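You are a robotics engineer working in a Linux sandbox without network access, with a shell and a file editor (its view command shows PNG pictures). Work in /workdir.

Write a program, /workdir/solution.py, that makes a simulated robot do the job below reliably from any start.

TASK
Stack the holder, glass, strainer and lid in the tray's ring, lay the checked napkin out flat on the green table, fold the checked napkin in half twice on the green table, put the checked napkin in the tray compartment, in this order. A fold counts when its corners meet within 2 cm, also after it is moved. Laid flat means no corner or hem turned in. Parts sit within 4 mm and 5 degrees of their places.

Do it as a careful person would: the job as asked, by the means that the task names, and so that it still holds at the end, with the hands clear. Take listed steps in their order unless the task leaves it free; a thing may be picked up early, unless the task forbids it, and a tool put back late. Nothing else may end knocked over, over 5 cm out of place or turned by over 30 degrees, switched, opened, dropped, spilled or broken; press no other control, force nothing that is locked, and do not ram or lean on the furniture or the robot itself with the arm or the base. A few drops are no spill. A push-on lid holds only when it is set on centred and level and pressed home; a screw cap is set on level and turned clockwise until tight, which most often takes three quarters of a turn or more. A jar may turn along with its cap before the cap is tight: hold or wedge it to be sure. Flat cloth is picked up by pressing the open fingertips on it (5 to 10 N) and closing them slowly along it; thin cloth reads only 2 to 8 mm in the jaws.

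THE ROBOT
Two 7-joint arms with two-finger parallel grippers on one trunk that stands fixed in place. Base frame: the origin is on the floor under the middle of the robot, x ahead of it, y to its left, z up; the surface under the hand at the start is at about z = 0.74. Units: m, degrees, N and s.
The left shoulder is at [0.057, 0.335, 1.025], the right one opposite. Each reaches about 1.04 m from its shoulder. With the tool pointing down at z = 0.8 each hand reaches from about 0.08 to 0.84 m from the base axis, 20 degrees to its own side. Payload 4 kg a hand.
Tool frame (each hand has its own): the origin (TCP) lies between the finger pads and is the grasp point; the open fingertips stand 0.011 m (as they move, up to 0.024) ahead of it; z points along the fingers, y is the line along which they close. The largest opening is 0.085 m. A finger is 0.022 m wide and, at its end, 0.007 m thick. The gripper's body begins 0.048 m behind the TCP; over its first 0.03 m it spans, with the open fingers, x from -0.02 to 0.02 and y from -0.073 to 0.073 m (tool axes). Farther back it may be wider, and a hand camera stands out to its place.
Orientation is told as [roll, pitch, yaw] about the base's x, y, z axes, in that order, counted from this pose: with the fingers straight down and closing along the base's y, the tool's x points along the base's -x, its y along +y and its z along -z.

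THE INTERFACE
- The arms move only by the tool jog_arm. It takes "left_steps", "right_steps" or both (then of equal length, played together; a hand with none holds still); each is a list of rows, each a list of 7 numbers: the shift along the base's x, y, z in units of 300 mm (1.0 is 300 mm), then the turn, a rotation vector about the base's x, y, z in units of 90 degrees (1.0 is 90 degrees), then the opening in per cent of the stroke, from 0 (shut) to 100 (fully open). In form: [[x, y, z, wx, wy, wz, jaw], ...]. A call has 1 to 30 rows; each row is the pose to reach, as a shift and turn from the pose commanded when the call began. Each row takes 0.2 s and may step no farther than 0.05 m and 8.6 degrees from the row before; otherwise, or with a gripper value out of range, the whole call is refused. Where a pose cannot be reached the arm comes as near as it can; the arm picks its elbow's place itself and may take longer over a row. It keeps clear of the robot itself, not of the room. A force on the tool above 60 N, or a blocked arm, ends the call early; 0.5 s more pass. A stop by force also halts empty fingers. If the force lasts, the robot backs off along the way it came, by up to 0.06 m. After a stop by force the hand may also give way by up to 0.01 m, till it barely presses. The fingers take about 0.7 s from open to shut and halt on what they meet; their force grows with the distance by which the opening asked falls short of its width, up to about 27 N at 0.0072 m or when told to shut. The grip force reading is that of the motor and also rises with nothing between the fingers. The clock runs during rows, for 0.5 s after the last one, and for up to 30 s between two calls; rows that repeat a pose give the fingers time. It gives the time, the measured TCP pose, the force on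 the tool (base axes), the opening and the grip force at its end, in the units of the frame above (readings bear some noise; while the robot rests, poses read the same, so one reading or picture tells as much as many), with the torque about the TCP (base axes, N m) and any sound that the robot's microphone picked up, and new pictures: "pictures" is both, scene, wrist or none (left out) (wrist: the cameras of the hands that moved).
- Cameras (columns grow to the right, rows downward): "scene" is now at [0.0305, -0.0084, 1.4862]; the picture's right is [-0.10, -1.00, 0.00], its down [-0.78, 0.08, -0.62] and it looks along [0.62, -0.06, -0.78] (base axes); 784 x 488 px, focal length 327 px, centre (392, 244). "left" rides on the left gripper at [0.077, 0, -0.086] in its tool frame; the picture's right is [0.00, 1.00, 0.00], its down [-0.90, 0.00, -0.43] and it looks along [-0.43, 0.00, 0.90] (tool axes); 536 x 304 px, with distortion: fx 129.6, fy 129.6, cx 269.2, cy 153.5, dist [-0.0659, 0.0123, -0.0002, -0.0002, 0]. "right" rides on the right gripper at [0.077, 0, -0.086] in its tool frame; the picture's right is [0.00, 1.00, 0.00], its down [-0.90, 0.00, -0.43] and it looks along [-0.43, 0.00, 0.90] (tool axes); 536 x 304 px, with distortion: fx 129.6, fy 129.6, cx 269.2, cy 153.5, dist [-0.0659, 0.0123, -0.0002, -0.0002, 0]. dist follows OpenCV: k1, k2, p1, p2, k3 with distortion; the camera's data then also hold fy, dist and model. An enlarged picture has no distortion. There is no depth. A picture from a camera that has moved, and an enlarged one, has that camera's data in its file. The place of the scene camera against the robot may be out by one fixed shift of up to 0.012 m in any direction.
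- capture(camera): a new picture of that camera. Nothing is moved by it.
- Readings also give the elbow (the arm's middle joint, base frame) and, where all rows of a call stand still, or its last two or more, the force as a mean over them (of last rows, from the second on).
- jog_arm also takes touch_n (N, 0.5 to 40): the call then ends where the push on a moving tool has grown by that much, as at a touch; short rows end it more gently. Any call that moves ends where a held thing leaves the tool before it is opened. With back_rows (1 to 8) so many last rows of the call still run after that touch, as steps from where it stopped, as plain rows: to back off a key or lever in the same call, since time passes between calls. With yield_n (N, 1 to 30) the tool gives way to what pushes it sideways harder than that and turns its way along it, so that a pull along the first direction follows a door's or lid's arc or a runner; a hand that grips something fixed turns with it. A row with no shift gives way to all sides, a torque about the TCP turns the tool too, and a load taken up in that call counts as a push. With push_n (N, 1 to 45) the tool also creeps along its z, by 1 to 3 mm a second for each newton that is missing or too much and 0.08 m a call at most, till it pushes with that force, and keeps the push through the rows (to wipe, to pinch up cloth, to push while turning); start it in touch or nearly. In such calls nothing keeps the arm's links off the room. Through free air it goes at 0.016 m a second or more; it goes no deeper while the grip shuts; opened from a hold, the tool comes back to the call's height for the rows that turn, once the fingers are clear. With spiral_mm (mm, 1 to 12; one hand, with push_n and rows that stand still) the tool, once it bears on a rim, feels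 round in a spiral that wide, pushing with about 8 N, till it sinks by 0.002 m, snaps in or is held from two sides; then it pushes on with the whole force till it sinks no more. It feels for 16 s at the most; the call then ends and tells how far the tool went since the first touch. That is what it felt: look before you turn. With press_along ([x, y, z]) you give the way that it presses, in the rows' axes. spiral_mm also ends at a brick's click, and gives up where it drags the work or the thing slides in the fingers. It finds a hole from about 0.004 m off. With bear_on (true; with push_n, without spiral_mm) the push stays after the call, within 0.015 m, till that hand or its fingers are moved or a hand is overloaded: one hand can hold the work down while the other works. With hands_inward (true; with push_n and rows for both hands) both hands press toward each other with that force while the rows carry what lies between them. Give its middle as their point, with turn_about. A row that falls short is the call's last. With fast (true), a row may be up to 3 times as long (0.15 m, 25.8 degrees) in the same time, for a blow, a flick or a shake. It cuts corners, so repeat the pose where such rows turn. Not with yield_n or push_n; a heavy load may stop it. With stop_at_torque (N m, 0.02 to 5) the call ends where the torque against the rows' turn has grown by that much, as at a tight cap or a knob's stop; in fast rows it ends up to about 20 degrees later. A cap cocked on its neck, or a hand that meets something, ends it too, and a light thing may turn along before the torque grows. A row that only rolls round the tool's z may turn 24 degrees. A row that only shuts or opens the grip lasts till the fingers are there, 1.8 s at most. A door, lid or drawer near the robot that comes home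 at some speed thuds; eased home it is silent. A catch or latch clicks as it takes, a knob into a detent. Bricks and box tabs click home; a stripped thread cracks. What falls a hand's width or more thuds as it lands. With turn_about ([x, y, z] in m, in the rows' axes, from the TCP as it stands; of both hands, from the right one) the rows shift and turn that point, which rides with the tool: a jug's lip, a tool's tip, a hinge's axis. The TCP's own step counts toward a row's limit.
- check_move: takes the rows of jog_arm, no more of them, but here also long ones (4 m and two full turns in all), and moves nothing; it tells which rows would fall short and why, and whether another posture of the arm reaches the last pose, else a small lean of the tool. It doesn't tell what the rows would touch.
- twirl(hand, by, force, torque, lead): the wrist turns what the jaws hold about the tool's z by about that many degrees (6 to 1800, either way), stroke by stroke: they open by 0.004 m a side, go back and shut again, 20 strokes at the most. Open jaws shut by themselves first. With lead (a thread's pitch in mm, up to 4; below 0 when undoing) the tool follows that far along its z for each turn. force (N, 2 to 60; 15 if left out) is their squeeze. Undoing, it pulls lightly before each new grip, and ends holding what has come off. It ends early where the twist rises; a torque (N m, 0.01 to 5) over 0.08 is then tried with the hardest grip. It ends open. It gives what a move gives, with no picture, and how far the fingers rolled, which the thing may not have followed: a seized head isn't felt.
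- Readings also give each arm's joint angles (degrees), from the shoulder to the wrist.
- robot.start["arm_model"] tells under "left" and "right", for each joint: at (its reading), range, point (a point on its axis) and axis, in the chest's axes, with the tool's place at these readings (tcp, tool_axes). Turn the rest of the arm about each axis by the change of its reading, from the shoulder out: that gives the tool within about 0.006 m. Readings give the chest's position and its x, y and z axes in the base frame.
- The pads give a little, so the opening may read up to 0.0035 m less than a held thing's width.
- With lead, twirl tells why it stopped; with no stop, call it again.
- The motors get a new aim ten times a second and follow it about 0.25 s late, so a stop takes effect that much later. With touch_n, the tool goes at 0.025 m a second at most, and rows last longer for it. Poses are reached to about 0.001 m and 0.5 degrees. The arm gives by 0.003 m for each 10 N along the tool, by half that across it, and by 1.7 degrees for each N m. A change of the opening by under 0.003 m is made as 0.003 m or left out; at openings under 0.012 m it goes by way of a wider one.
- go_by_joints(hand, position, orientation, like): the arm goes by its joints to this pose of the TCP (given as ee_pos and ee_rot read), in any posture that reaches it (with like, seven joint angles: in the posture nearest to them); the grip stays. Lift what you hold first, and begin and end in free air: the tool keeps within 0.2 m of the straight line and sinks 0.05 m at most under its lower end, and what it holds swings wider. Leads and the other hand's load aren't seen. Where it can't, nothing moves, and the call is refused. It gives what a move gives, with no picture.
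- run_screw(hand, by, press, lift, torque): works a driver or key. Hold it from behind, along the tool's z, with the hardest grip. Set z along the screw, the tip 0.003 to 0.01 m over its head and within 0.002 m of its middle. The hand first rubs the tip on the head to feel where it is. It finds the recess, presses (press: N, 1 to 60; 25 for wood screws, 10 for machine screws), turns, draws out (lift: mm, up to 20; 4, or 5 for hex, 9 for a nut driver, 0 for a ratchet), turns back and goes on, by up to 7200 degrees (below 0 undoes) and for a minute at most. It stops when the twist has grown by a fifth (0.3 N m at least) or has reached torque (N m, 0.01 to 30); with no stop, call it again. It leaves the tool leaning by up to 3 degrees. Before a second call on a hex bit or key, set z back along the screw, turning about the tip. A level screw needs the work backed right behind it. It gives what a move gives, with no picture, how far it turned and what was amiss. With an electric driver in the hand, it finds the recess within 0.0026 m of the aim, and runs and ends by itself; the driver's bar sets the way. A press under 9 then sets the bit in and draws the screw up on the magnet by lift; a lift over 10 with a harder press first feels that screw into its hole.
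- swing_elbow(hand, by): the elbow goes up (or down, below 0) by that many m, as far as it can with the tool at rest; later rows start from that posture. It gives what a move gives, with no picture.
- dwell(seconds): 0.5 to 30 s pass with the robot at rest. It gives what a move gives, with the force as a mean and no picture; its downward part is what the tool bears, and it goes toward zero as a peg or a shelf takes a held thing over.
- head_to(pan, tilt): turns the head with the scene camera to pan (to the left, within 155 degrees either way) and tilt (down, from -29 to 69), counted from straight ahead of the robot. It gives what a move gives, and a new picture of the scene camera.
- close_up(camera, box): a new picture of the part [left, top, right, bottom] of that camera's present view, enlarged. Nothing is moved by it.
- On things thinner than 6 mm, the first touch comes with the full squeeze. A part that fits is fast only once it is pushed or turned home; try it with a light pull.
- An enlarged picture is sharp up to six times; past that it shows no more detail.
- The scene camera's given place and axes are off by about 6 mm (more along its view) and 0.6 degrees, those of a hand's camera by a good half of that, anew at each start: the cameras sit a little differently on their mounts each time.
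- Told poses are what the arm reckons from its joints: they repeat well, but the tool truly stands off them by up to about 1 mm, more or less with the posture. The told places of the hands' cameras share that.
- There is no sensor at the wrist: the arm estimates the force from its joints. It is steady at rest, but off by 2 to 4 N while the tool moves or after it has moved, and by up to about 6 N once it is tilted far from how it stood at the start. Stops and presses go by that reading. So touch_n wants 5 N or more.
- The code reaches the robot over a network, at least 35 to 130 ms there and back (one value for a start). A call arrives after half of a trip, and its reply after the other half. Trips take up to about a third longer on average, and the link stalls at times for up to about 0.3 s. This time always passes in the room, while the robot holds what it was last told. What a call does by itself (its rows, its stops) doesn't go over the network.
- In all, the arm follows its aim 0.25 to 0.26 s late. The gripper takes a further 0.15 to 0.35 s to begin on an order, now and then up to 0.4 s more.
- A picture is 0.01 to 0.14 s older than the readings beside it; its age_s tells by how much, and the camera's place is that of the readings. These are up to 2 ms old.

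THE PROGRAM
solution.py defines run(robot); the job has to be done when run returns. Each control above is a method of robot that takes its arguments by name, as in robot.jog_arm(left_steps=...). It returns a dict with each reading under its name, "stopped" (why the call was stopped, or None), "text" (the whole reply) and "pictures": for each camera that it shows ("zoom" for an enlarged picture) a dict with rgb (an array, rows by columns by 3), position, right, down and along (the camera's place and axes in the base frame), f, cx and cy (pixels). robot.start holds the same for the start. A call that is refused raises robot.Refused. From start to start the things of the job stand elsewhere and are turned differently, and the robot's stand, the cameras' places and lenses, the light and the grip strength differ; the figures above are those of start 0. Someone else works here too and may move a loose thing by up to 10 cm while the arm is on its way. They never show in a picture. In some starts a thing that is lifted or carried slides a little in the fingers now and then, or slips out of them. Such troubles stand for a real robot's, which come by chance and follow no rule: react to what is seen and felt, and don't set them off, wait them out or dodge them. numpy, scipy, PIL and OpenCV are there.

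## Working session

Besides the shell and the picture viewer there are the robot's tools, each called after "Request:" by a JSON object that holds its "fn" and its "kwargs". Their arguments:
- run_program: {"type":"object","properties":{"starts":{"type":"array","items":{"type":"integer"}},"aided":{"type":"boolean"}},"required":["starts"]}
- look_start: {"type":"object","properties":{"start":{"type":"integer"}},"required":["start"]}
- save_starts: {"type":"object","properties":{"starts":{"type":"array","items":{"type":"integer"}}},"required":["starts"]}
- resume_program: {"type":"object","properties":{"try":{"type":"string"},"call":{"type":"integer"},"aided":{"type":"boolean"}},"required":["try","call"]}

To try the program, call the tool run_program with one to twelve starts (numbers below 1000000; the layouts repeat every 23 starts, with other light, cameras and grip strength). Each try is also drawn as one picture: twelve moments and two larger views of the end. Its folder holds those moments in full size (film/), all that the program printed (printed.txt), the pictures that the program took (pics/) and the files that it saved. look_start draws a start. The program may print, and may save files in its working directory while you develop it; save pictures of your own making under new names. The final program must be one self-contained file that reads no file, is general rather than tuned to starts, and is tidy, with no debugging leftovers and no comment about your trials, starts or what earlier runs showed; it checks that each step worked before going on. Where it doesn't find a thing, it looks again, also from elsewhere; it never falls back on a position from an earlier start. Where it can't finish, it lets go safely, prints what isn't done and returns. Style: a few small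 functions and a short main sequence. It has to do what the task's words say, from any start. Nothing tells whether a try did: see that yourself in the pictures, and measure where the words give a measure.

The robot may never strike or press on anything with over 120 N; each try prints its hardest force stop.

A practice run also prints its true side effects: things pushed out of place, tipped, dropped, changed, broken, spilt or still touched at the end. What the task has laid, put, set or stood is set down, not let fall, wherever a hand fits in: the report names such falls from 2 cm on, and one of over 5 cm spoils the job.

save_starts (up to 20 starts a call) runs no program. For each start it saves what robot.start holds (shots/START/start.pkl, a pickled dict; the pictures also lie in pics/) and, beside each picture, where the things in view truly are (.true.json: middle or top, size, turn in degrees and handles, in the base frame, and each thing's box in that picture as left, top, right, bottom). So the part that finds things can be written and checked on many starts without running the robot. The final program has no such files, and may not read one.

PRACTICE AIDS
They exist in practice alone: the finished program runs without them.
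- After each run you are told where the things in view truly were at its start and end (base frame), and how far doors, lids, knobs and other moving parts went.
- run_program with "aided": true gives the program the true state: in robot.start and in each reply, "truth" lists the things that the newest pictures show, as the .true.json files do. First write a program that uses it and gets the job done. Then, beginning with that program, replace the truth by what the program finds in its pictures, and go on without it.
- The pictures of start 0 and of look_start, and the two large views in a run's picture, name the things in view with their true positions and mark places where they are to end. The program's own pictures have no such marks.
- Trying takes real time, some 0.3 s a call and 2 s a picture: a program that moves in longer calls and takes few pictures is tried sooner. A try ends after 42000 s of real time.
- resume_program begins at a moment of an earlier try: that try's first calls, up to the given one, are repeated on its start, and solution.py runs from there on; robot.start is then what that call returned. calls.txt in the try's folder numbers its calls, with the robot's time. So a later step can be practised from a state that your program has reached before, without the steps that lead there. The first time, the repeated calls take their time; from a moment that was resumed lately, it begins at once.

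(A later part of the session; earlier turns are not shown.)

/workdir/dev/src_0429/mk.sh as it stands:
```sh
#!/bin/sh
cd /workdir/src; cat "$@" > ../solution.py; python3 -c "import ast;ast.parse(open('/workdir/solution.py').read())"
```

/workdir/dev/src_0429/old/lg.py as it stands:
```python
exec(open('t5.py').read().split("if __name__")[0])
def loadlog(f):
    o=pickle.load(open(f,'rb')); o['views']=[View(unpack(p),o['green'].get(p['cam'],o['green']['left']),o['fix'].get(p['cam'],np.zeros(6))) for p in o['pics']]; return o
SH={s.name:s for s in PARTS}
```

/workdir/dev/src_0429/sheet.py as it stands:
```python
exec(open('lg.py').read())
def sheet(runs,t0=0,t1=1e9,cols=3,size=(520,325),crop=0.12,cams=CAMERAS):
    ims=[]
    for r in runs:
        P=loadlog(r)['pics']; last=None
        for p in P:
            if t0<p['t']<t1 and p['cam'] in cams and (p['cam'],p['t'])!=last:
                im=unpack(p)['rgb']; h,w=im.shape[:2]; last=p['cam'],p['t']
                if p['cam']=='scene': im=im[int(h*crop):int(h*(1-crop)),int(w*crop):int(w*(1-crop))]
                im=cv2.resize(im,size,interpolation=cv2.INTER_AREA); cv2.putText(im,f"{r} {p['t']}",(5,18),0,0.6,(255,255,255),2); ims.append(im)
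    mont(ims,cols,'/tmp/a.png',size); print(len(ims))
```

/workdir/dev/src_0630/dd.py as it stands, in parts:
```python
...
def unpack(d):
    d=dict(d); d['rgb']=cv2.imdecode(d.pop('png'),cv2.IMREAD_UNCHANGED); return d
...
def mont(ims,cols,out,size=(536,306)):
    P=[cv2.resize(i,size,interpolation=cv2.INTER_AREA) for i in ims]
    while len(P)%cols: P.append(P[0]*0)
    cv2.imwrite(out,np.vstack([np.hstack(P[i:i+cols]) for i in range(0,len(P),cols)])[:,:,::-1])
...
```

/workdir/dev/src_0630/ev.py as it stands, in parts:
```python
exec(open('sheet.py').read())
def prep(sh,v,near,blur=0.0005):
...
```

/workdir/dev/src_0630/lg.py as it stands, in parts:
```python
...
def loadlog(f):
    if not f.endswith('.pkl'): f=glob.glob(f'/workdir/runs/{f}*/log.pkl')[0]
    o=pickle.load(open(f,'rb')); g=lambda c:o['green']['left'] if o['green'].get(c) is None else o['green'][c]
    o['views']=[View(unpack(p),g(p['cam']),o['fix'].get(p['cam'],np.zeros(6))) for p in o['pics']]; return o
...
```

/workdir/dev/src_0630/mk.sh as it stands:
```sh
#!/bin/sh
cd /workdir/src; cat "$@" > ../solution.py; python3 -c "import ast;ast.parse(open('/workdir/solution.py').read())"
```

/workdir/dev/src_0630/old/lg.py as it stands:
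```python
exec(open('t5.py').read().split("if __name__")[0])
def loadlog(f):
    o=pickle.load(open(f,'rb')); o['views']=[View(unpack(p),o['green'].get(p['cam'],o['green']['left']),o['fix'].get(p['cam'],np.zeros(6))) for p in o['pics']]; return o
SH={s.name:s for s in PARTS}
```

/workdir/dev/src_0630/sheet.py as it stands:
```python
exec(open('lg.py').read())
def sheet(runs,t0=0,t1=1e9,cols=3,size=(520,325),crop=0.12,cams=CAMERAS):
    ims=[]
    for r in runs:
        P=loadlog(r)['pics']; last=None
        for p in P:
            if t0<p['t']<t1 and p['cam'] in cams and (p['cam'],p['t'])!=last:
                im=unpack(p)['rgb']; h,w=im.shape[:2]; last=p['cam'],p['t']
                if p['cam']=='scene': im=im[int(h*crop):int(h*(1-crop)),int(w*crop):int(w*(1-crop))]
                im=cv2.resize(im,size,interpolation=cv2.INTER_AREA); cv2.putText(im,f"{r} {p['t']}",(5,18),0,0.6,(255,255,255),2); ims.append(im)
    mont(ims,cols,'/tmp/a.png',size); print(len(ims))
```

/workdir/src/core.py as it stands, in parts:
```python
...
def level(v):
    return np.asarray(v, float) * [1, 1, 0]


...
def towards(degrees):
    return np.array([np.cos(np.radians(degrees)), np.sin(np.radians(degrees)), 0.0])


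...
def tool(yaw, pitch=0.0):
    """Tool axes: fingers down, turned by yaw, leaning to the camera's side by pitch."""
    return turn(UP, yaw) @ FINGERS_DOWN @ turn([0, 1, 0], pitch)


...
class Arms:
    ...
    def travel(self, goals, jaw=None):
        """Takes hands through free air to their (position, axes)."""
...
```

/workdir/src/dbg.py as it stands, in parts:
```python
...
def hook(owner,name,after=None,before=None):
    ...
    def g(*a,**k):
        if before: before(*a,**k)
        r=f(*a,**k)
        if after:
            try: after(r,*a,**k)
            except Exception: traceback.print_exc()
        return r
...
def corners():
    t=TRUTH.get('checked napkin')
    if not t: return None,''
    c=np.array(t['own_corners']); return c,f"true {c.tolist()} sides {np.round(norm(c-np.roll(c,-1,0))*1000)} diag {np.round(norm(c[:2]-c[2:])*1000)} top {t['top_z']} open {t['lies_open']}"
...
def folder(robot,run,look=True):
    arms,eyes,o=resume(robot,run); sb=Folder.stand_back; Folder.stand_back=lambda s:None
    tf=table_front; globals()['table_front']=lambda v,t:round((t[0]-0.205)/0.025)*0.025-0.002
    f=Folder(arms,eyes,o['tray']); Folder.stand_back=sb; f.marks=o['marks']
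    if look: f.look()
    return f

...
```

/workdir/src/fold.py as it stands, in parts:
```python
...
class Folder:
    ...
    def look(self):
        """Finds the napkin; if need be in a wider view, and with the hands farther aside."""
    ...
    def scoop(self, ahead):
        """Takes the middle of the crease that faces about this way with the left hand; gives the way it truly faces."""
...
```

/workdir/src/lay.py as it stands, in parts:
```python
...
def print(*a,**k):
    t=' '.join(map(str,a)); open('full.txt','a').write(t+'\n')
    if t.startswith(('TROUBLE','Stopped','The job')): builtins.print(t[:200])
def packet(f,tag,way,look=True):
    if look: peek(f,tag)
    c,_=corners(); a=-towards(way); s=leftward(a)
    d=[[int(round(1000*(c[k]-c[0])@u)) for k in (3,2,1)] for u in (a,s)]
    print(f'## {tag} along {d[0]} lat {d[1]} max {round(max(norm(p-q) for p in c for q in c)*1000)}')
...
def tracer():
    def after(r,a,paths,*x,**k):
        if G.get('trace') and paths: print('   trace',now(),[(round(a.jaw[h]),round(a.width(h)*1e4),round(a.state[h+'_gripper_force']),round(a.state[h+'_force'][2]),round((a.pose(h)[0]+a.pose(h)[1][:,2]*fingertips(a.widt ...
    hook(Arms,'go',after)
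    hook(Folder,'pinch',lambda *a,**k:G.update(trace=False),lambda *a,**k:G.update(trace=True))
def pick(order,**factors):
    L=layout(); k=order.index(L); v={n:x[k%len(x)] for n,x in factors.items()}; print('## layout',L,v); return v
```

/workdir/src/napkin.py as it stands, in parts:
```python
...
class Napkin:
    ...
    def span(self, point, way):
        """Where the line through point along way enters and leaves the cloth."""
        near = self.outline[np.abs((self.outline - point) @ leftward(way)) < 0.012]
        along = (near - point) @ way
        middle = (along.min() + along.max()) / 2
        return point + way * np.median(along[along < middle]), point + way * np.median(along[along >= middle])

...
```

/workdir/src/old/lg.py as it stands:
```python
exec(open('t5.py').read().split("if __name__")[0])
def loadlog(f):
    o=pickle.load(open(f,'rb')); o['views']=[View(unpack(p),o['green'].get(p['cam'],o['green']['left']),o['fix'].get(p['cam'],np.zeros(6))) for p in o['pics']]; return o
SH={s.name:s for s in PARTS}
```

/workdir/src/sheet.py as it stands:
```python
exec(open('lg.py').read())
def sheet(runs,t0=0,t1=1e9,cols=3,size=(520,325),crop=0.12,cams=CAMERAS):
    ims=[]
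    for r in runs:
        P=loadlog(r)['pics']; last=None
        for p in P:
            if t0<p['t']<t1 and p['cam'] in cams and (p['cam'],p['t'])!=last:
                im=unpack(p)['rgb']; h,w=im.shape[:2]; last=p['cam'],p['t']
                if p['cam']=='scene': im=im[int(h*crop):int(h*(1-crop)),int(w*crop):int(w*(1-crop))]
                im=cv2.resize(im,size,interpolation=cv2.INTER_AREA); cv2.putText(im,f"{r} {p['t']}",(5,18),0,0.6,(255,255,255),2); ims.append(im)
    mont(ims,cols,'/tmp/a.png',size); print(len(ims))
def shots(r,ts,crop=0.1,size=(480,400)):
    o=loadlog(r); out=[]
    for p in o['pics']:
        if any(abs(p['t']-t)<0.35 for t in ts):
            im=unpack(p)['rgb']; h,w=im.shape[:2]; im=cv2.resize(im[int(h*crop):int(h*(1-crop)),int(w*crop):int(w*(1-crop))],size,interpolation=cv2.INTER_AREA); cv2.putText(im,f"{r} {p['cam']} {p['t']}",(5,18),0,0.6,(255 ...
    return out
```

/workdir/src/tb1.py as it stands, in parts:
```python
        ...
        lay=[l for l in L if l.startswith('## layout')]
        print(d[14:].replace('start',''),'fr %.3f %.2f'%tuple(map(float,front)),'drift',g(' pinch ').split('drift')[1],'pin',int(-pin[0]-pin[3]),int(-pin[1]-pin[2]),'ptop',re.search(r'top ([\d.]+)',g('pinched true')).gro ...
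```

```bash
cd /workdir/runs; for n in 198 200 193 197 191 199; do echo == $n; awk '/== fold_again/{p=1} p' 084_start$n/full.txt | grep -vE 'true \[|along \[-?[0-9]+\.|>> |seen' | cut -c1-150; done
```

```text
== 198
117.2 == fold_again done; real 792
## fold2 along [16, 15, 9] lat [8, 15, 2] max 21
   trace 126.1 [(50, 424, 0, 1, np.float64(51.2)), (30, 256, 0, -2, np.float64(196.6))]
   trace 127.3 [(50, 428, 0, 1, np.float64(5.5)), (30, 256, 0, -2, np.float64(196.6))]
   trace 129.6 [(26, 223, 2, 7, np.float64(3.7)), (30, 256, 0, -2, np.float64(196.6))]
   trace 130.6 [(18, 132, 2, 10, np.float64(4.2)), (30, 256, 0, -2, np.float64(196.7))]
   trace 136.3 [(0, 32, 5, 6, np.float64(4.3)), (30, 256, 0, -2, np.float64(196.6))]
   trace 138.3 [(0, 16, 33, 2, np.float64(4.6)), (30, 256, 0, -2, np.float64(196.5))]
138.3 pinch True [(0.0016, 33.1, 1.7)] drift [14.2]
## scooped along [16, 15, -13] lat [9, 19, 6] max 31
150.3 == put_away done; real 1082
## final along [15, 16, -30] lat [7, 20, 6] max 48
real 1082.4035687446594
== 200
133.5 == fold_again done; real 968
## fold2 along [12, 11, 11] lat [-2, 4, 0] max 13
   trace 143.4 [(50, 424, 0, 0, np.float64(49.5)), (30, 260, 0, 1, np.float64(197.0))]
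   trace 144.7 [(50, 424, 0, 1, np.float64(7.2)), (30, 260, 0, 2, np.float64(196.9))]
   trace 146.4 [(26, 221, 1, 6, np.float64(4.7)), (30, 260, 0, 2, np.float64(197.0))]
   trace 147.4 [(18, 155, 2, 6, np.float64(4.4)), (30, 260, 0, 2, np.float64(197.0))]
   trace 148.8 [(0, 23, 37, 5, np.float64(7.5)), (30, 260, 0, 2, np.float64(197.0))]
148.8 pinch True [(0.0023, 36.7, 4.8)] drift [21.8]
## scooped along [11, 9, -19] lat [-2, 8, -1] max 30
163.0 == put_away done; real 1202
## final along [4, 3, -27] lat [-3, 10, -1] max 32
real 1201.5725717544556
== 193
114.7 == fold_again done; real 822
## fold2 along [7, 7, -1] lat [4, 11, 0] max 14
   trace 124.6 [(50, 425, 0, -1, np.float64(47.7)), (30, 260, 0, -1, np.float64(195.9))]
   trace 125.7 [(50, 425, 0, -1, np.float64(6.9)), (30, 260, 0, -1, np.float64(195.9))]
   trace 127.4 [(26, 223, 2, 7, np.float64(4.9)), (30, 260, 0, -1, np.float64(196.1))]
   trace 128.9 [(18, 155, 1, 5, np.float64(4.7)), (30, 260, 0, -1, np.float64(196.1))]
   trace 130.8 [(0, 0, 27, 2, np.float64(5.0)), (30, 260, 0, -1, np.float64(196.0))]
   trace 132.4 [(30, 260, 0, -1, np.float64(35.1)), (30, 260, 0, -1, np.float64(195.9))]
132.4 pinch False [(0.026, 0.1, -1.1)] drift [18.5]
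## scooped along [6, 4, -5] lat [4, 12, 1] max 14
   trace 148.9 [(50, 428, 0, -2, np.float64(47.9)), (30, 260, 0, 0, np.float64(195.9))]
   trace 150.1 [(50, 428, 0, 0, np.float64(6.5)), (30, 260, 0, 0, np.float64(195.9))]
   trace 151.9 [(26, 223, 1, 7, np.float64(4.1)), (30, 260, 0, 0, np.float64(196.0))]
   trace 152.8 [(18, 152, 0, 4, np.float64(3.7)), (30, 260, 0, 0, np.float64(196.0))]
   trace 154.2 [(0, 0, 25, 2, np.float64(4.3)), (30, 260, 0, 0, np.float64(195.9))]
   trace 156.5 [(30, 260, 0, 0, np.float64(36.3)), (30, 260, 0, 0, np.float64(195.8))]
156.5 pinch False [(0.026, 0.0, 0.1)] drift [19.6]
## scooped along [7, 5, -5] lat [4, 12, 1] max 15
   trace 172.1 [(50, 428, 0, -2, np.float64(44.7)), (30, 260, 0, 0, np.float64(196.6))]
   trace 173.9 [(50, 428, 0, 1, np.float64(7.8)), (30, 260, 0, -1, np.float64(196.7))]
   trace 175.6 [(26, 223, 1, 5, np.float64(3.8)), (30, 260, 0, -1, np.float64(196.8))]
   trace 176.6 [(18, 161, 1, 5, np.float64(3.8)), (30, 260, 0, -1, np.float64(196.7))]
   trace 178.1 [(0, 71, 29, 2, np.float64(3.6)), (30, 260, 0, -1, np.float64(196.7))]
178.1 pinch True [(0.0071, 28.8, 1.5)] drift [19.9]
## scooped along [6, 4, -30] lat [5, 13, 0] max 37
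191.0 == put_away done; real 1276
## final along [6, 4, -48] lat [6, 16, -7] max 56
real 1276.2772960662842
== 197
130.3 == fold_again done; real 952
## fold2 along [12, 15, 9] lat [5, 12, -1] max 19
   trace 138.7 [(50, 429, 0, -2, np.float64(46.7)), (30, 257, 0, -1, np.float64(195.9))]
   trace 139.8 [(50, 429, 0, 0, np.float64(7.1)), (30, 257, 0, -1, np.float64(196.2))]
   trace 141.6 [(26, 230, 1, 6, np.float64(4.6)), (30, 257, 0, -1, np.float64(196.3))]
   trace 143.1 [(18, 160, 2, 5, np.float64(4.1)), (30, 257, 0, -1, np.float64(196.2))]
   trace 144.7 [(0, 86, 22, 3, np.float64(4.6)), (30, 257, 0, -1, np.float64(196.2))]
144.7 pinch True [(0.0086, 21.5, 2.8)] drift [19.4]
## scooped along [12, 12, -11] lat [6, 12, 2] max 25
148.2   STOP stopped in row 15 (left hand): the held thing left the tool; the commanded pose is now the measured one
148.2   ! stopped in row 15 (left hand): the held thing left the tool; the commanded pose is now the measured one
   trace 162.6 [(50, 429, 0, -1, np.float64(46.6)), (30, 257, 0, 0, np.float64(196.1))]
   trace 163.7 [(50, 429, 0, 0, np.float64(3.6)), (30, 257, 0, 0, np.float64(196.2))]
   trace 165.5 [(26, 238, 3, 8, np.float64(1.7)), (30, 257, 0, 0, np.float64(196.3))]
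   trace 166.5 [(18, 140, 2, 6, np.float64(1.2)), (30, 257, 0, 0, np.float64(196.2))]
   trace 168.1 [(0, 16, 22, 2, np.float64(1.1)), (30, 257, 0, 0, np.float64(196.2))]
168.1 pinch True [(0.0016, 21.5, 1.7)] drift [10.6]
## scooped along [12, 17, -27] lat [-5, -1, 32] max 55
180.0 == put_away done; real 1290
## final along [12, 13, -46] lat [2, 12, -3] max 61
real 1290.090740442276
== 191
127.5 == fold_again done; real 849
## fold2 along [10, 10, 6] lat [4, 11, 4] max 15
   trace 138.3 [(50, 428, 0, -1, np.float64(47.5)), (30, 253, 0, -1, np.float64(196.7))]
   trace 140.3 [(50, 428, 0, 0, np.float64(6.3)), (30, 253, 0, -1, np.float64(196.7))]
   trace 142.2 [(26, 221, 0, 7, np.float64(4.9)), (30, 253, 0, -1, np.float64(196.8))]
   trace 143.2 [(18, 152, 0, 7, np.float64(4.8)), (30, 253, 0, -1, np.float64(196.8))]
   trace 144.8 [(0, 28, 30, 4, np.float64(4.7)), (30, 253, 0, -1, np.float64(196.7))]
144.8 pinch True [(0.0028, 30.0, 3.6)] drift [14.1]
## scooped along [9, 8, 4] lat [4, 13, 6] max 16
160.8 == put_away done; real 1111
## final along [5, 0, 1] lat [4, 14, 10] max 14
real 1110.6380660533905
== 199
125.9 == fold_again done; real 918
## fold2 along [10, 13, 5] lat [5, -15, -9] max 20
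   trace 135.1 [(50, 429, 0, -3, np.float64(47.8)), (30, 252, 0, 0, np.float64(196.5))]
   trace 136.4 [(50, 429, 0, -1, np.float64(7.6)), (30, 252, 0, 0, np.float64(196.4))]
   trace 138.2 [(26, 229, 1, 6, np.float64(4.1)), (30, 252, 0, 0, np.float64(196.5))]
   trace 139.2 [(18, 145, 0, 6, np.float64(4.2)), (30, 252, 0, 0, np.float64(196.5))]
   trace 140.7 [(0, 17, 30, 2, np.float64(4.2)), (30, 252, 0, 0, np.float64(196.5))]
140.7 pinch True [(0.0017, 29.7, 2.5)] drift [13.2]
## scooped along [10, 13, -2] lat [5, -14, -13] max 22
153.7 == put_away done; real 1117
## final along [8, 15, -11] lat [8, -9, -14] max 29
real 1117.040002822876
```

```bash
cd /workdir/runs; for n in 196 199 186 191 185 193; do echo == $n; awk '/== fold_once/{p=1} /== fold_again/{p=0} p' 084_start$n/full.txt | grep -E 'trace|grips|STOP|!' | tail -5| cut -c1-150; done; cat ../src/lg.py
```

```text
== 196
   trace 100.8 [(64, 549, 0, 1, np.float64(6.4)), (64, 549, 0, 0, np.float64(6.1))]
   trace 103.3 [(26, 204, 4, 10, np.float64(3.4)), (26, 196, 2, 12, np.float64(3.0))]
   trace 104.2 [(18, 137, 5, 8, np.float64(3.3)), (18, 140, 1, 10, np.float64(2.9))]
   trace 110.0 [(0, 75, 37, 8, np.float64(4.7)), (0, 48, 5, 3, np.float64(3.1))]
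      grips [(0.006, 29.2), (0.0044, 4.0)]
== 199
   trace 102.2 [(64, 548, 0, 0, np.float64(7.0)), (64, 548, 0, 0, np.float64(6.6))]
   trace 104.7 [(26, 220, 2, 9, np.float64(3.7)), (26, 203, 2, 11, np.float64(3.0))]
   trace 106.2 [(18, 125, 1, 8, np.float64(3.5)), (18, 159, 0, 8, np.float64(3.2))]
   trace 112.0 [(0, 49, 5, 4, np.float64(3.3)), (0, 23, 30, 4, np.float64(3.0))]
      grips [(0.0029, 30.3), (0.0023, 29.9)]
== 186
   trace 106.2 [(50, 427, 0, -2, np.float64(8.7)), (50, 427, 0, 2, np.float64(6.0))]
   trace 108.5 [(26, 211, 2, 9, np.float64(4.0)), (26, 221, 0, 8, np.float64(2.2))]
   trace 110.0 [(18, 115, 2, 10, np.float64(3.7)), (18, 120, 1, 9, np.float64(1.9))]
   trace 115.8 [(0, 19, 5, 7, np.float64(3.2)), (0, 41, 9, 5, np.float64(2.7))]
      grips [(0.0019, 5.7), (0.0031, 4.4)]
== 191
   trace 104.0 [(50, 428, 0, -2, np.float64(6.3)), (50, 428, 0, 1, np.float64(6.7))]
   trace 106.3 [(26, 221, 1, 8, np.float64(3.7)), (26, 216, 1, 8, np.float64(2.9))]
   trace 107.9 [(18, 152, 1, 11, np.float64(3.3)), (18, 140, 1, 9, np.float64(2.9))]
   trace 113.8 [(0, 48, 9, 7, np.float64(3.1)), (0, 60, 7, 6, np.float64(2.7))]
      grips [(0.0039, 6.2), (0.0055, 6.0)]
== 185
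   trace 101.9 [(64, 547, 0, 0, np.float64(6.2)), (64, 547, 0, 1, np.float64(6.4))]
   trace 103.9 [(26, 216, 2, 10, np.float64(3.7)), (26, 216, 2, 9, np.float64(3.3))]
   trace 105.4 [(18, 133, 3, 9, np.float64(3.7)), (18, 124, 1, 10, np.float64(3.1))]
   trace 107.3 [(0, 53, 17, 6, np.float64(4.8)), (0, 36, 24, 5, np.float64(2.9))]
      grips [(0.0027, 10.5), (0.0032, 22.5)]
== 193
   trace 92.9 [(50, 428, 0, 0, np.float64(5.6)), (50, 428, 0, -1, np.float64(6.1))]
   trace 95.2 [(26, 211, 1, 8, np.float64(3.8)), (26, 208, 1, 9, np.float64(2.9))]
   trace 96.9 [(18, 115, 2, 8, np.float64(3.9)), (18, 68, 4, 8, np.float64(2.7))]
   trace 102.7 [(0, 37, 8, 5, np.float64(3.7)), (0, 68, 4, 2, np.float64(2.9))]
      grips [(0.0037, 7.2), (0.0028, 34.1)]
exec(''.join(open(f).read() for f in open('ALL').read().split()))
import sys,time,glob; from dd import *
np.set_printoptions(precision=4,suppress=True,linewidth=150)
def loadlog(f):
    if not f.endswith('.pkl'): f=glob.glob(f'/workdir/runs/{f}*/log.pkl')[0]
    o=pickle.load(open(f,'rb')); g=lambda c:o['green']['left'] if o['green'].get(c) is None else o['green'][c]
    o['views']=[View(unpack(p),g(p['cam']),o['fix'].get(p['cam'],np.zeros(6))) for p in o['pics']]; return o
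SH={s.name:s for s in PARTS}
def rgb(v): return (v.image*[100,120,100]).clip(0,255).astype(np.uint8).copy()
def draw(v,sh,foot,ax,n=400,half=0.06):
    c=foot+ax*sh.height/2; u=v.project(c); s=half*v.f/norm(c-v.position); k=n/(2*s)
    M=np.array([[k,0,n/2-k*u[0]],[0,k,n/2-k*u[1]]]); im=(cv2.warpAffine(v.image,M,(n,n),flags=cv2.INTER_CUBIC)*[100,120,100]).clip(0,255).astype(np.uint8).copy()
    d=v.position-foot; e=unit(d-(d@ax)*ax); P=sh.marks@np.array([e,np.cross(ax,e),ax,foot])
    e=np.degrees(np.arctan2(d@ax-sh.height/2,norm(d-(d@ax)*ax))); W=sh.weights(norm(c-v.position))[int((e+92)/4)]
    for u,w in zip(v.project(P)*k+M[:,2],W):
        if w>0.0003 and np.isfinite(u).all() and abs(u).max()<1e4: cv2.circle(im,tuple(map(int,u.round())),1,(255,0,255),-1)
    return im
```

```bash
cd /workdir/src; python3 - <<'EOF'
exec(open('sheet.py').read())
ims=[]
for r,t in (('084_start191',113.8),('084_start196',110.0),('084_start199',112.0),('084_start186',115.8),('084_start185',107.3),('084_start193',102.7)):
    o=loadlog(r)
    for p in o['pics']:
        if t-0.05<p['t']<t+0.6 and p['cam']!='scene':
            im=unpack(p)['rgb']; h,w=im.shape[:2]; im=cv2.resize(im,(400,330),interpolation=cv2.INTER_AREA); cv2.putText(im,f"{r[9:]} {p['cam']}",(5,18),0,0.6,(255,255,255),2); ims.append(im)
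mont(ims,4,'/tmp/a.png',(400,330)); print(len(ims))
EOF
```

```text
12
```

View /tmp/a.png

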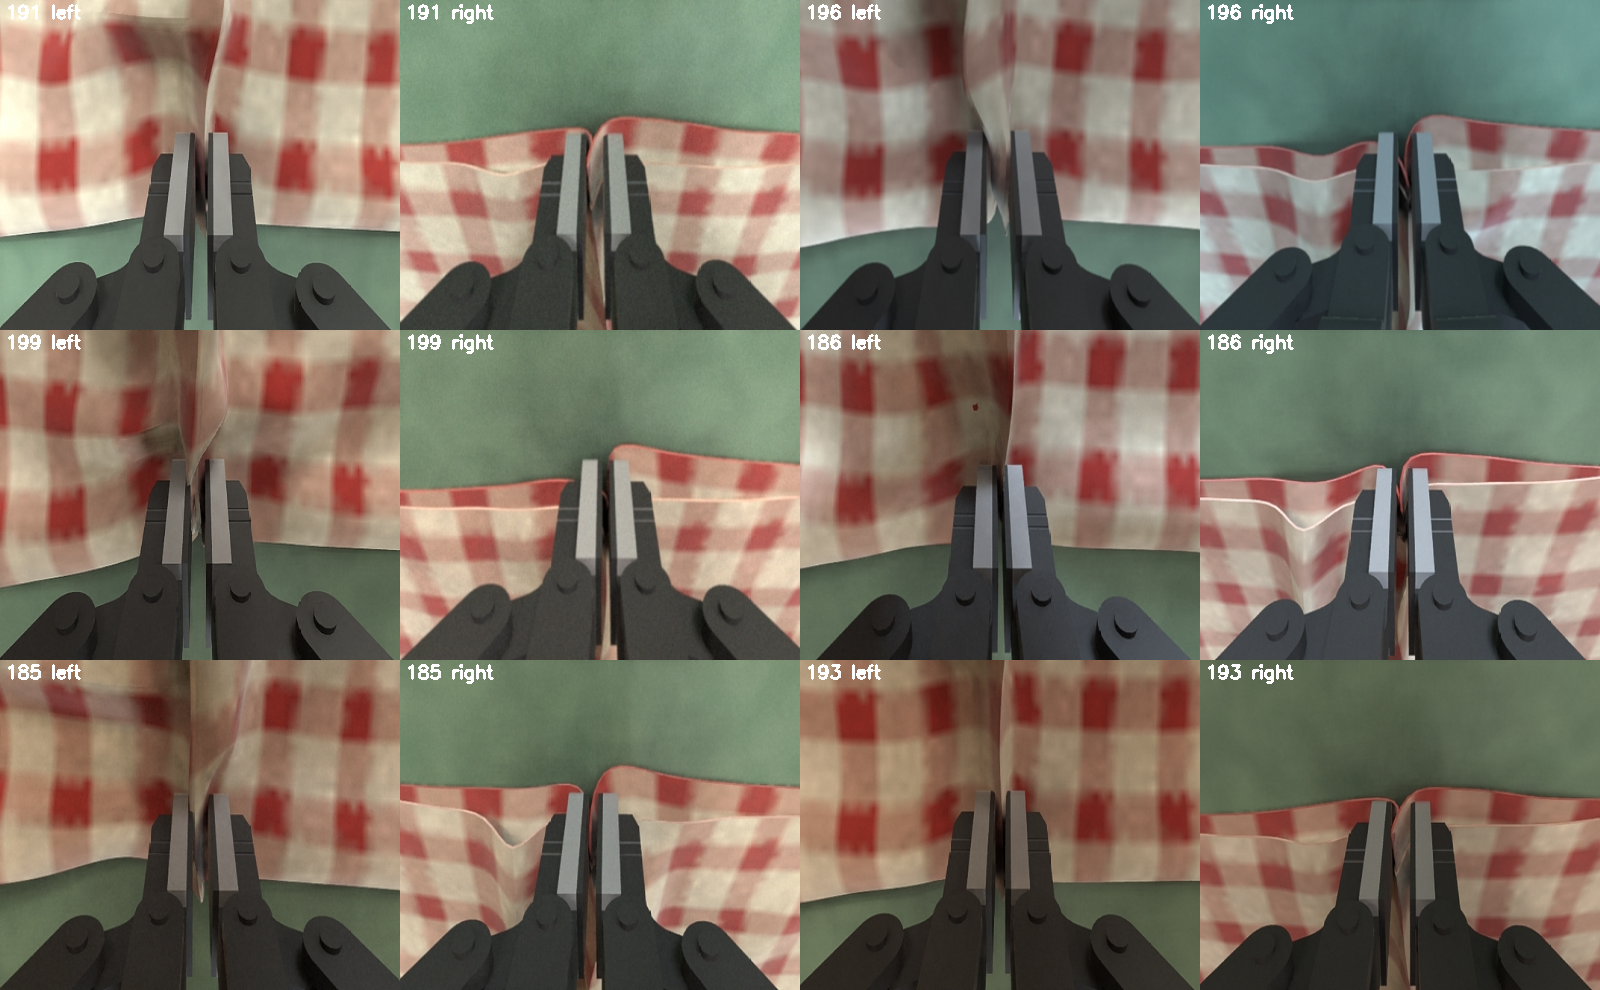

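```bash
cd /workdir/src; python3 - <<'EOF'
import glob,re,numpy as np
for d in sorted(glob.glob('/workdir/runs/084*')+glob.glob('/workdir/runs/083*')):
    L=open(d+'/full.txt').read().split('\n'); i=[k for k,l in enumerate(L) if '== fold_again' in l]
    if not i: continue
    i=i[0]; g=lambda l:np.array(eval(re.search(r'true (\[\[.*?\]\])',l).group(1))); top=lambda l:re.search(r'top ([\d.]+)',l).group(1)
    a=[l for l in L[:i] if 'look true' in l][-1]; b=[l for l in L[i:] if 'pinched true' in l][0]; w=[l for l in L[i:] if ' pinch ' in l][0]
    print(d[14:],top(a),top(b),'moved x',np.round((g(b)-g(a))[[0,3,2,1],0]*1000),'y',np.round((g(b)-g(a))[[0,3,2,1],1]*1000),w[6:50],[l for l in L if '## layout' in l][0][-10:])
exec(open('sheet.py').read())
ims=[]
for r,t in (('084_start191',144.8),('084_start198',138.3),('084_start200',148.8),('084_start193',132.4)):
    o=loadlog(r); P=[p for p in o['pics'] if t-22<p['t']<t+0.5]; P=[[p for p in P if p['cam']=='left'][-1],P[-2],P[-1]]
    for p in P:
        im=unpack(p)['rgb']; h,w=im.shape[:2]
        if p['cam']=='scene': im=im[int(h*.25):int(h*.85),int(w*.25):int(w*.8)]
        im=cv2.resize(im,(480,380),interpolation=cv2.INTER_AREA); cv2.putText(im,f"{r[9:]} {p['cam']} {p['t']}",(5,18),0,0.6,(255,255,255),2); ims.append(im)
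mont(ims,3,'/tmp/a.png',(480,380)); print(len(ims))
EOF
```

```text
083_start139 0.766 0.77 moved x [-1. -1. -1. -4.] y [0. 1. 1. 1.] pinch True [(0.0019, 21.1, 4.7)] drift [12.6  'arc': 0}
083_start163 0.769 0.769 moved x [12. 13. 11.  9.] y [11. 14. 16. 16.] pinch False [(0.0261, 0.1, 0.1)] drift [11.9  'arc': 0}
083_start164 0.774 0.773 moved x [-2. -2. -4. -4.] y [-1. -1. -1.  0.] pinch True [(0.0029, 29.0, 2.9)] drift [13.9  'arc': 1}
083_start168 0.759 0.762 moved x [ -3.  -3. -13. -13.] y [-2. -2. -4. -4.] pinch True [(0.0024, 24.9, 2.7)] drift [12.9  'arc': 0}
083_start169 0.756 0.762 moved x [-4. -4. -6. -5.] y [1. 1. 2. 2.] pinch True [(0.0028, 41.8, 3.9)] drift [13.5  'arc': 0}
083_start170 0.76 0.758 moved x [ 0.  0. -1. -2.] y [0. 0. 0. 2.] pinch True [(0.0016, 36.0, 3.8)] drift [13.5  'arc': 1}
083_start173 0.757 0.763 moved x [-3. -4. -5. -5.] y [0. 1. 2. 2.] pinch True [(0.0029, 37.7, 1.9)] drift [14.2  'arc': 1}
083_start175 0.77 0.765 moved x [ -3.  -4. -12. -10.] y [-1. -1. -1. -2.] pinch True [(0.0025, 39.1, -3.0)] drift [13.  'arc': 0}
083_start176 0.763 0.761 moved x [-2. -2. -6. -5.] y [1. 2. 4. 4.] pinch True [(0.0029, 35.7, 2.7)] drift [14.2  'arc': 0}
083_start177 0.766 0.767 moved x [7. 7. 5. 3.] y [ 0. -1.  0.  0.] pinch False [(0.0261, 0.1, 0.1)] drift [13.0  'arc': 1}
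083_start179 0.762 0.763 moved x [ 0.  0.  0. -2.] y [0. 1. 0. 1.] pinch True [(0.0015, 33.8, 2.9)] drift [13.8  'arc': 1}
083_start36 0.773 0.772 moved x [ 0.  0.  0. -5.] y [ 0.  0.  0. -1.] pinch True [(0.0016, 44.1, 3.7)] drift [12.9  'arc': 1}
084_start185 0.766 0.77 moved x [-2. -4. -7. -7.] y [ 0.  0.  0. -1.] pinch True [(0.0027, 22.6, 2.1)] drift [14.5 'roll': 0}
084_start186 0.774 0.774 moved x [-4. -5. -6. -7.] y [-1.  0.  1.  0.] pinch True [(0.0024, 43.7, 1.6)] drift [13.3 'roll': 0}
084_start187 0.767 0.774 moved x [ -7.  -8. -15. -13.] y [-4. -4. -6. -8.] pinch True [(0.002, 34.7, 0.7)] drift [19.3] 'roll': 5}
084_start191 0.756 0.762 moved x [-2. -3. -4. -4.] y [0. 0. 2. 2.] pinch True [(0.0028, 30.0, 3.6)] drift [14.1 'roll': 0}
084_start192 0.768 0.77 moved x [-1. -1. -3. -3.] y [0. 0. 1. 0.] pinch True [(0.0027, 29.1, -1.1)] drift [14. 'roll': 0}
084_start193 0.772 0.77 moved x [ -8.  -9. -11. -12.] y [-1. -1.  0.  0.] pinch False [(0.026, 0.1, -1.1)] drift [18.5 'roll': 5}
084_start196 0.77 0.77 moved x [ 0.  0.  1. -8.] y [ 0.  0.  0. -4.] pinch True [(0.0016, 40.7, 2.1)] drift [19.5 'roll': 5}
084_start197 0.763 0.771 moved x [  2.   2.  -1. -18.] y [0. 1. 0. 3.] pinch True [(0.0086, 21.5, 2.8)] drift [19.4 'roll': 5}
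084_start198 0.774 0.772 moved x [ -1.  -1.  -1. -23.] y [2. 3. 6. 6.] pinch True [(0.0016, 33.1, 1.7)] drift [14.2 'roll': 0}
084_start199 0.767 0.771 moved x [ -4.  -4.  -4. -11.] y [-3. -3. -2. -7.] pinch True [(0.0017, 29.7, 2.5)] drift [13.2 'roll': 0}
084_start200 0.76 0.765 moved x [  0.  -1.  -2. -30.] y [-1. -1.  3. -2.] pinch True [(0.0023, 36.7, 4.8)] drift [21.8 'roll': 5}
084_start202 0.762 0.774 moved x [-5. -5. -6. -6.] y [-2. -1. -2. -5.] pinch True [(0.0025, 27.9, 0.7)] drift [20.1 'roll': 5}
12
```

View /tmp/a.png

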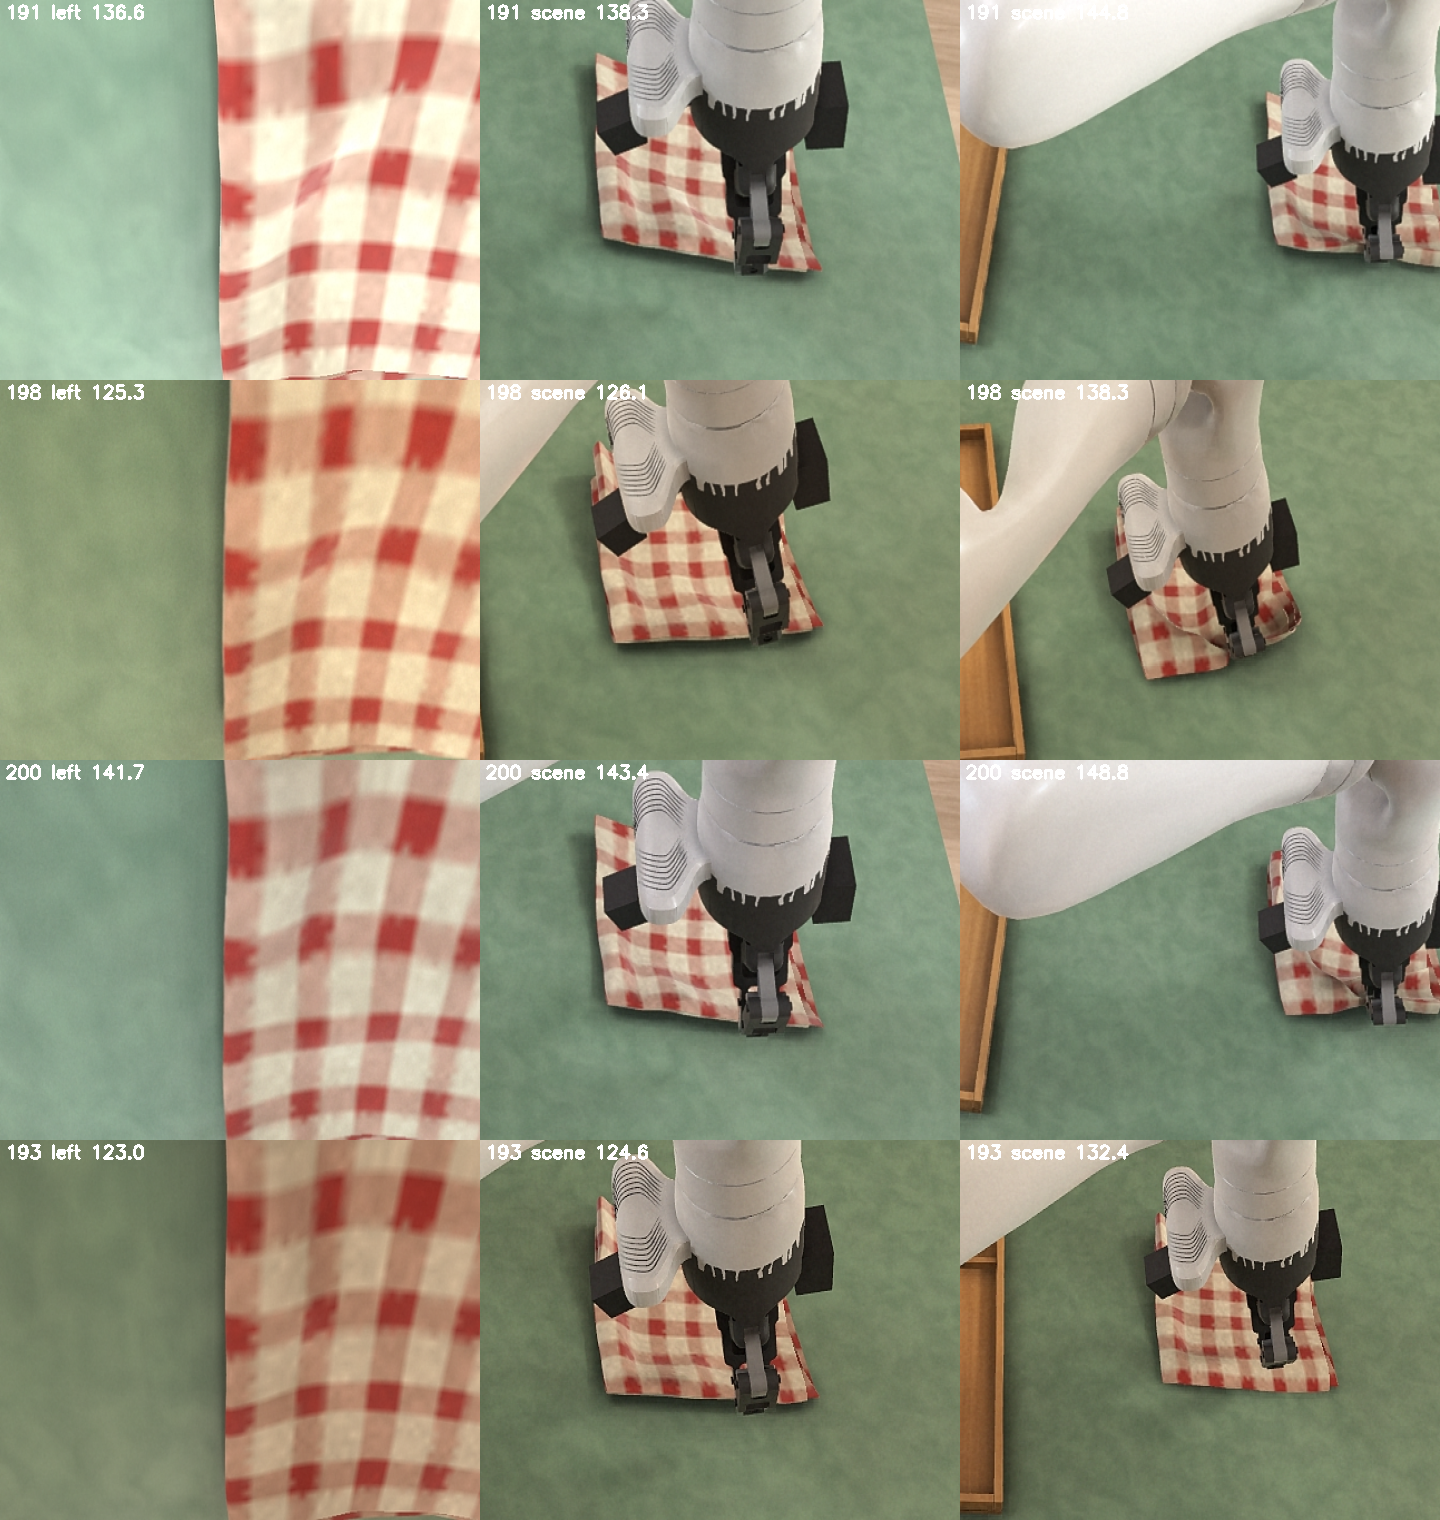

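```bash
cd /workdir/src; grep -E " 11[0-9]\.[0-9] s| 12[0-9]\.[0-9] s" ../runs/084_start198/calls.txt; grep -E " 11[0-9]\.[0-9] s" ../runs/084_start193/calls.txt; cat > xe.py <<'EOF'
def filming(f,edge):
    f.arms.travel({'right':(level(edge)+[0,-0.165,0.79],tool(-270,0))},jaw=100)
    def after(r,a,paths,*x,**k):
        if G.get('trace') and paths: f.eyes.look('right',level(edge)+[0.01,0,0.75],0.035); c,_=corners(); print('   c',None if c is None else np.round((c[[0,3,2,1],:2]-G['c'][[0,3,2,1],:2])*1000).astype(int).T.tolist())
    hook(Arms,'go',after)
def dev(robot):
    tracer(); f=folder(robot,'084_start198'); G['c']=corners()[0]; packet(f,'start',180,False)
    filming(f,f.napkin.span(f.napkin.centre,towards(180))[1])
    f.scoop(towards(180)); packet(f,'scooped',180)
EOF
./mk.sh $(cat ALL) dbg.py lay.py xe.py
```

```text
80 111.1 s jog_arm
81 112.7 s jog_arm
82 114.7 s jog_arm
83 117.2 s jog_arm
84 117.2 s close_up
85 122.3 s jog_arm
86 123.3 s jog_arm
87 125.3 s jog_arm
88 125.3 s close_up
89 126.1 s jog_arm
90 126.1 s close_up
91 127.3 s jog_arm
92 129.6 s jog_arm
79 110.8 s jog_arm
80 112.1 s jog_arm
81 114.7 s jog_arm
82 114.8 s close_up
83 119.9 s jog_arm
```

Request:
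{"fn": "resume_program", "kwargs": {"try": "084_start198", "call": 84, "aided": true}}

```text
start 198: the program ran to its end; ended at 190 s after 70 calls; force stops 0; side effects: tea napkin is still touched; picture: runs/085_start198/film.png
truly, at the start (base frame, m): glass holder middle [0.764, 0.26, 0.781], turned -87.0 degrees; tea glass middle [0.672, 0.261, 0.795], turned -87.0 degrees; tea strainer middle [0.589, 0.257, 0.783], turned -87.0 degrees; strainer lid middle [0.481, 0.268, 0.766], turned 101.0 degrees; checked napkin middle [0.684, -0.291, 0.752], its own corners [[0.587, -0.195, 0.741], [0.495, -0.349, 0.741], [0.787, -0.382, 0.741], [0.871, -0.226, 0.741]], 57% lying open; green table top [0.765, -0.04, 0.74], turned -90.0 degrees; tray compartment top [0.578, 0.045, 0.746], turned -90.0 degrees; tea tray middle [0.63, 0.045, 0.75], turned -90.0 degrees; narrow board middle [0.644, 0.259, 0.746], turned -87.0 degrees
truly, at the end (base frame, m): glass holder middle [0.764, 0.26, 0.781], turned -87.0 degrees; tea glass middle [0.672, 0.261, 0.795], turned -87.0 degrees; tea strainer middle [0.589, 0.257, 0.783], turned -87.0 degrees; strainer lid middle [0.481, 0.268, 0.766], turned 101.0 degrees; checked napkin middle [0.621, -0.261, 0.745], its own corners [[0.696, -0.34, 0.741], [0.663, -0.339, 0.745], [0.708, -0.321, 0.743], [0.711, -0.331, 0.741]], 26% lying open; green table top [0.765, -0.04, 0.74], turned -90.0 degrees; tray compartment top [0.578, 0.045, 0.746], turned -90.0 degrees; tea tray middle [0.63, 0.045, 0.75], turned -90.0 degrees
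```

```bash
cd /workdir/src; grep -vE 'true \[|seen|>> ' ../runs/085_start198/full.txt | sed 's/np.float64//g; s/, (100.*//' | cut -c1-150; python3 - <<'EOF'
exec(open('sheet.py').read())
sheet(['085'],cols=4,size=(400,300),cams=('right',))
EOF
```

```text
front 0.42300000000000004 left -0.07311656427065051
## start along [16, 15, 9] lat [8, 15, 2] max 21
   trace 129.2 [(50, 424, 0, 1, (51.1))
   c [[0, 0, 0, 0], [0, 0, 0, 0]]
   trace 130.6 [(50, 428, 0, 2, (5.0))
   c [[0, -1, 0, -3], [0, 0, 0, -1]]
   trace 132.4 [(26, 223, 0, 7, (4.1))
   c [[-2, -2, -2, -5], [0, 0, 0, -1]]
   trace 133.9 [(18, 124, 0, 8, (4.1))
   c [[-2, -2, -2, -5], [0, 0, 1, 0]]
   trace 139.7 [(0, 12, 4, 4, (4.3))
   c [[-2, -2, -3, -7], [0, 0, 2, 1]]
   trace 141.5 [(0, 4, 34, 1, (4.8))
   c [[-2, -2, -3, -7], [0, 0, 2, 1]]
   trace 143.1 [(30, 256, 0, -1, (34.8))
   c [[5, 5, 5, 1], [-1, 0, 1, 1]]
143.1 pinch False [(0.0256, 0.3, -0.7)] drift [13.1]
      along [142.0, 147.0, 157.0, 158.0]
   trace 159.2 [(50, 424, 0, 1, (49.2))
   c [[5, 5, 5, 1], [-1, 0, 1, 1]]
   trace 160.2 [(50, 424, 0, 1, (7.6))
   c [[5, 5, 5, 1], [-1, 0, 1, 1]]
   trace 162.1 [(26, 228, 0, 7, (4.2))
   c [[6, 5, 5, 1], [0, 0, 2, 1]]
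   trace 163.1 [(18, 149, 0, 7, (4.1))
   c [[6, 6, 5, 0], [0, 0, 2, 2]]
   trace 164.9 [(0, 8, 34, 3, (4.4))
   c [[4, 3, 1, -7], [-1, 0, 2, 3]]
   trace 166.5 [(30, 256, 0, -2, (35.8))
   c [[11, 10, 8, 1], [-1, 0, 1, 2]]
166.5 pinch False [(0.0256, 0.0, -1.9)] drift [13.2]
      along [146.0, 145.0, 158.0, 161.0]
   trace 183.7 [(50, 428, 0, -1, (49.2))
   c [[11, 10, 8, 1], [-1, 0, 1, 2]]
   trace 184.8 [(50, 428, 0, 0, (6.9))
   c [[11, 10, 8, 1], [-1, 0, 1, 2]]
   trace 186.6 [(26, 221, 0, 6, (4.4))
   c [[11, 10, 9, 1], [-1, 0, 1, 2]]
   trace 188.2 [(18, 151, 0, 6, (4.2))
   c [[11, 10, 8, -5], [-1, 0, 2, 2]]
   trace 190.1 [(0, 60, 21, 6, (7.3))
   c [[13, 12, 10, -29], [0, 1, 4, -1]]
190.1 pinch True [(0.006, 21.4, 5.9)] drift [15.4]
      along [142.0, 109.0, 154.0, 157.0]
## scooped along [15, 12, -33] lat [9, 19, 1] max 49
real 405.2147879600525
18
```

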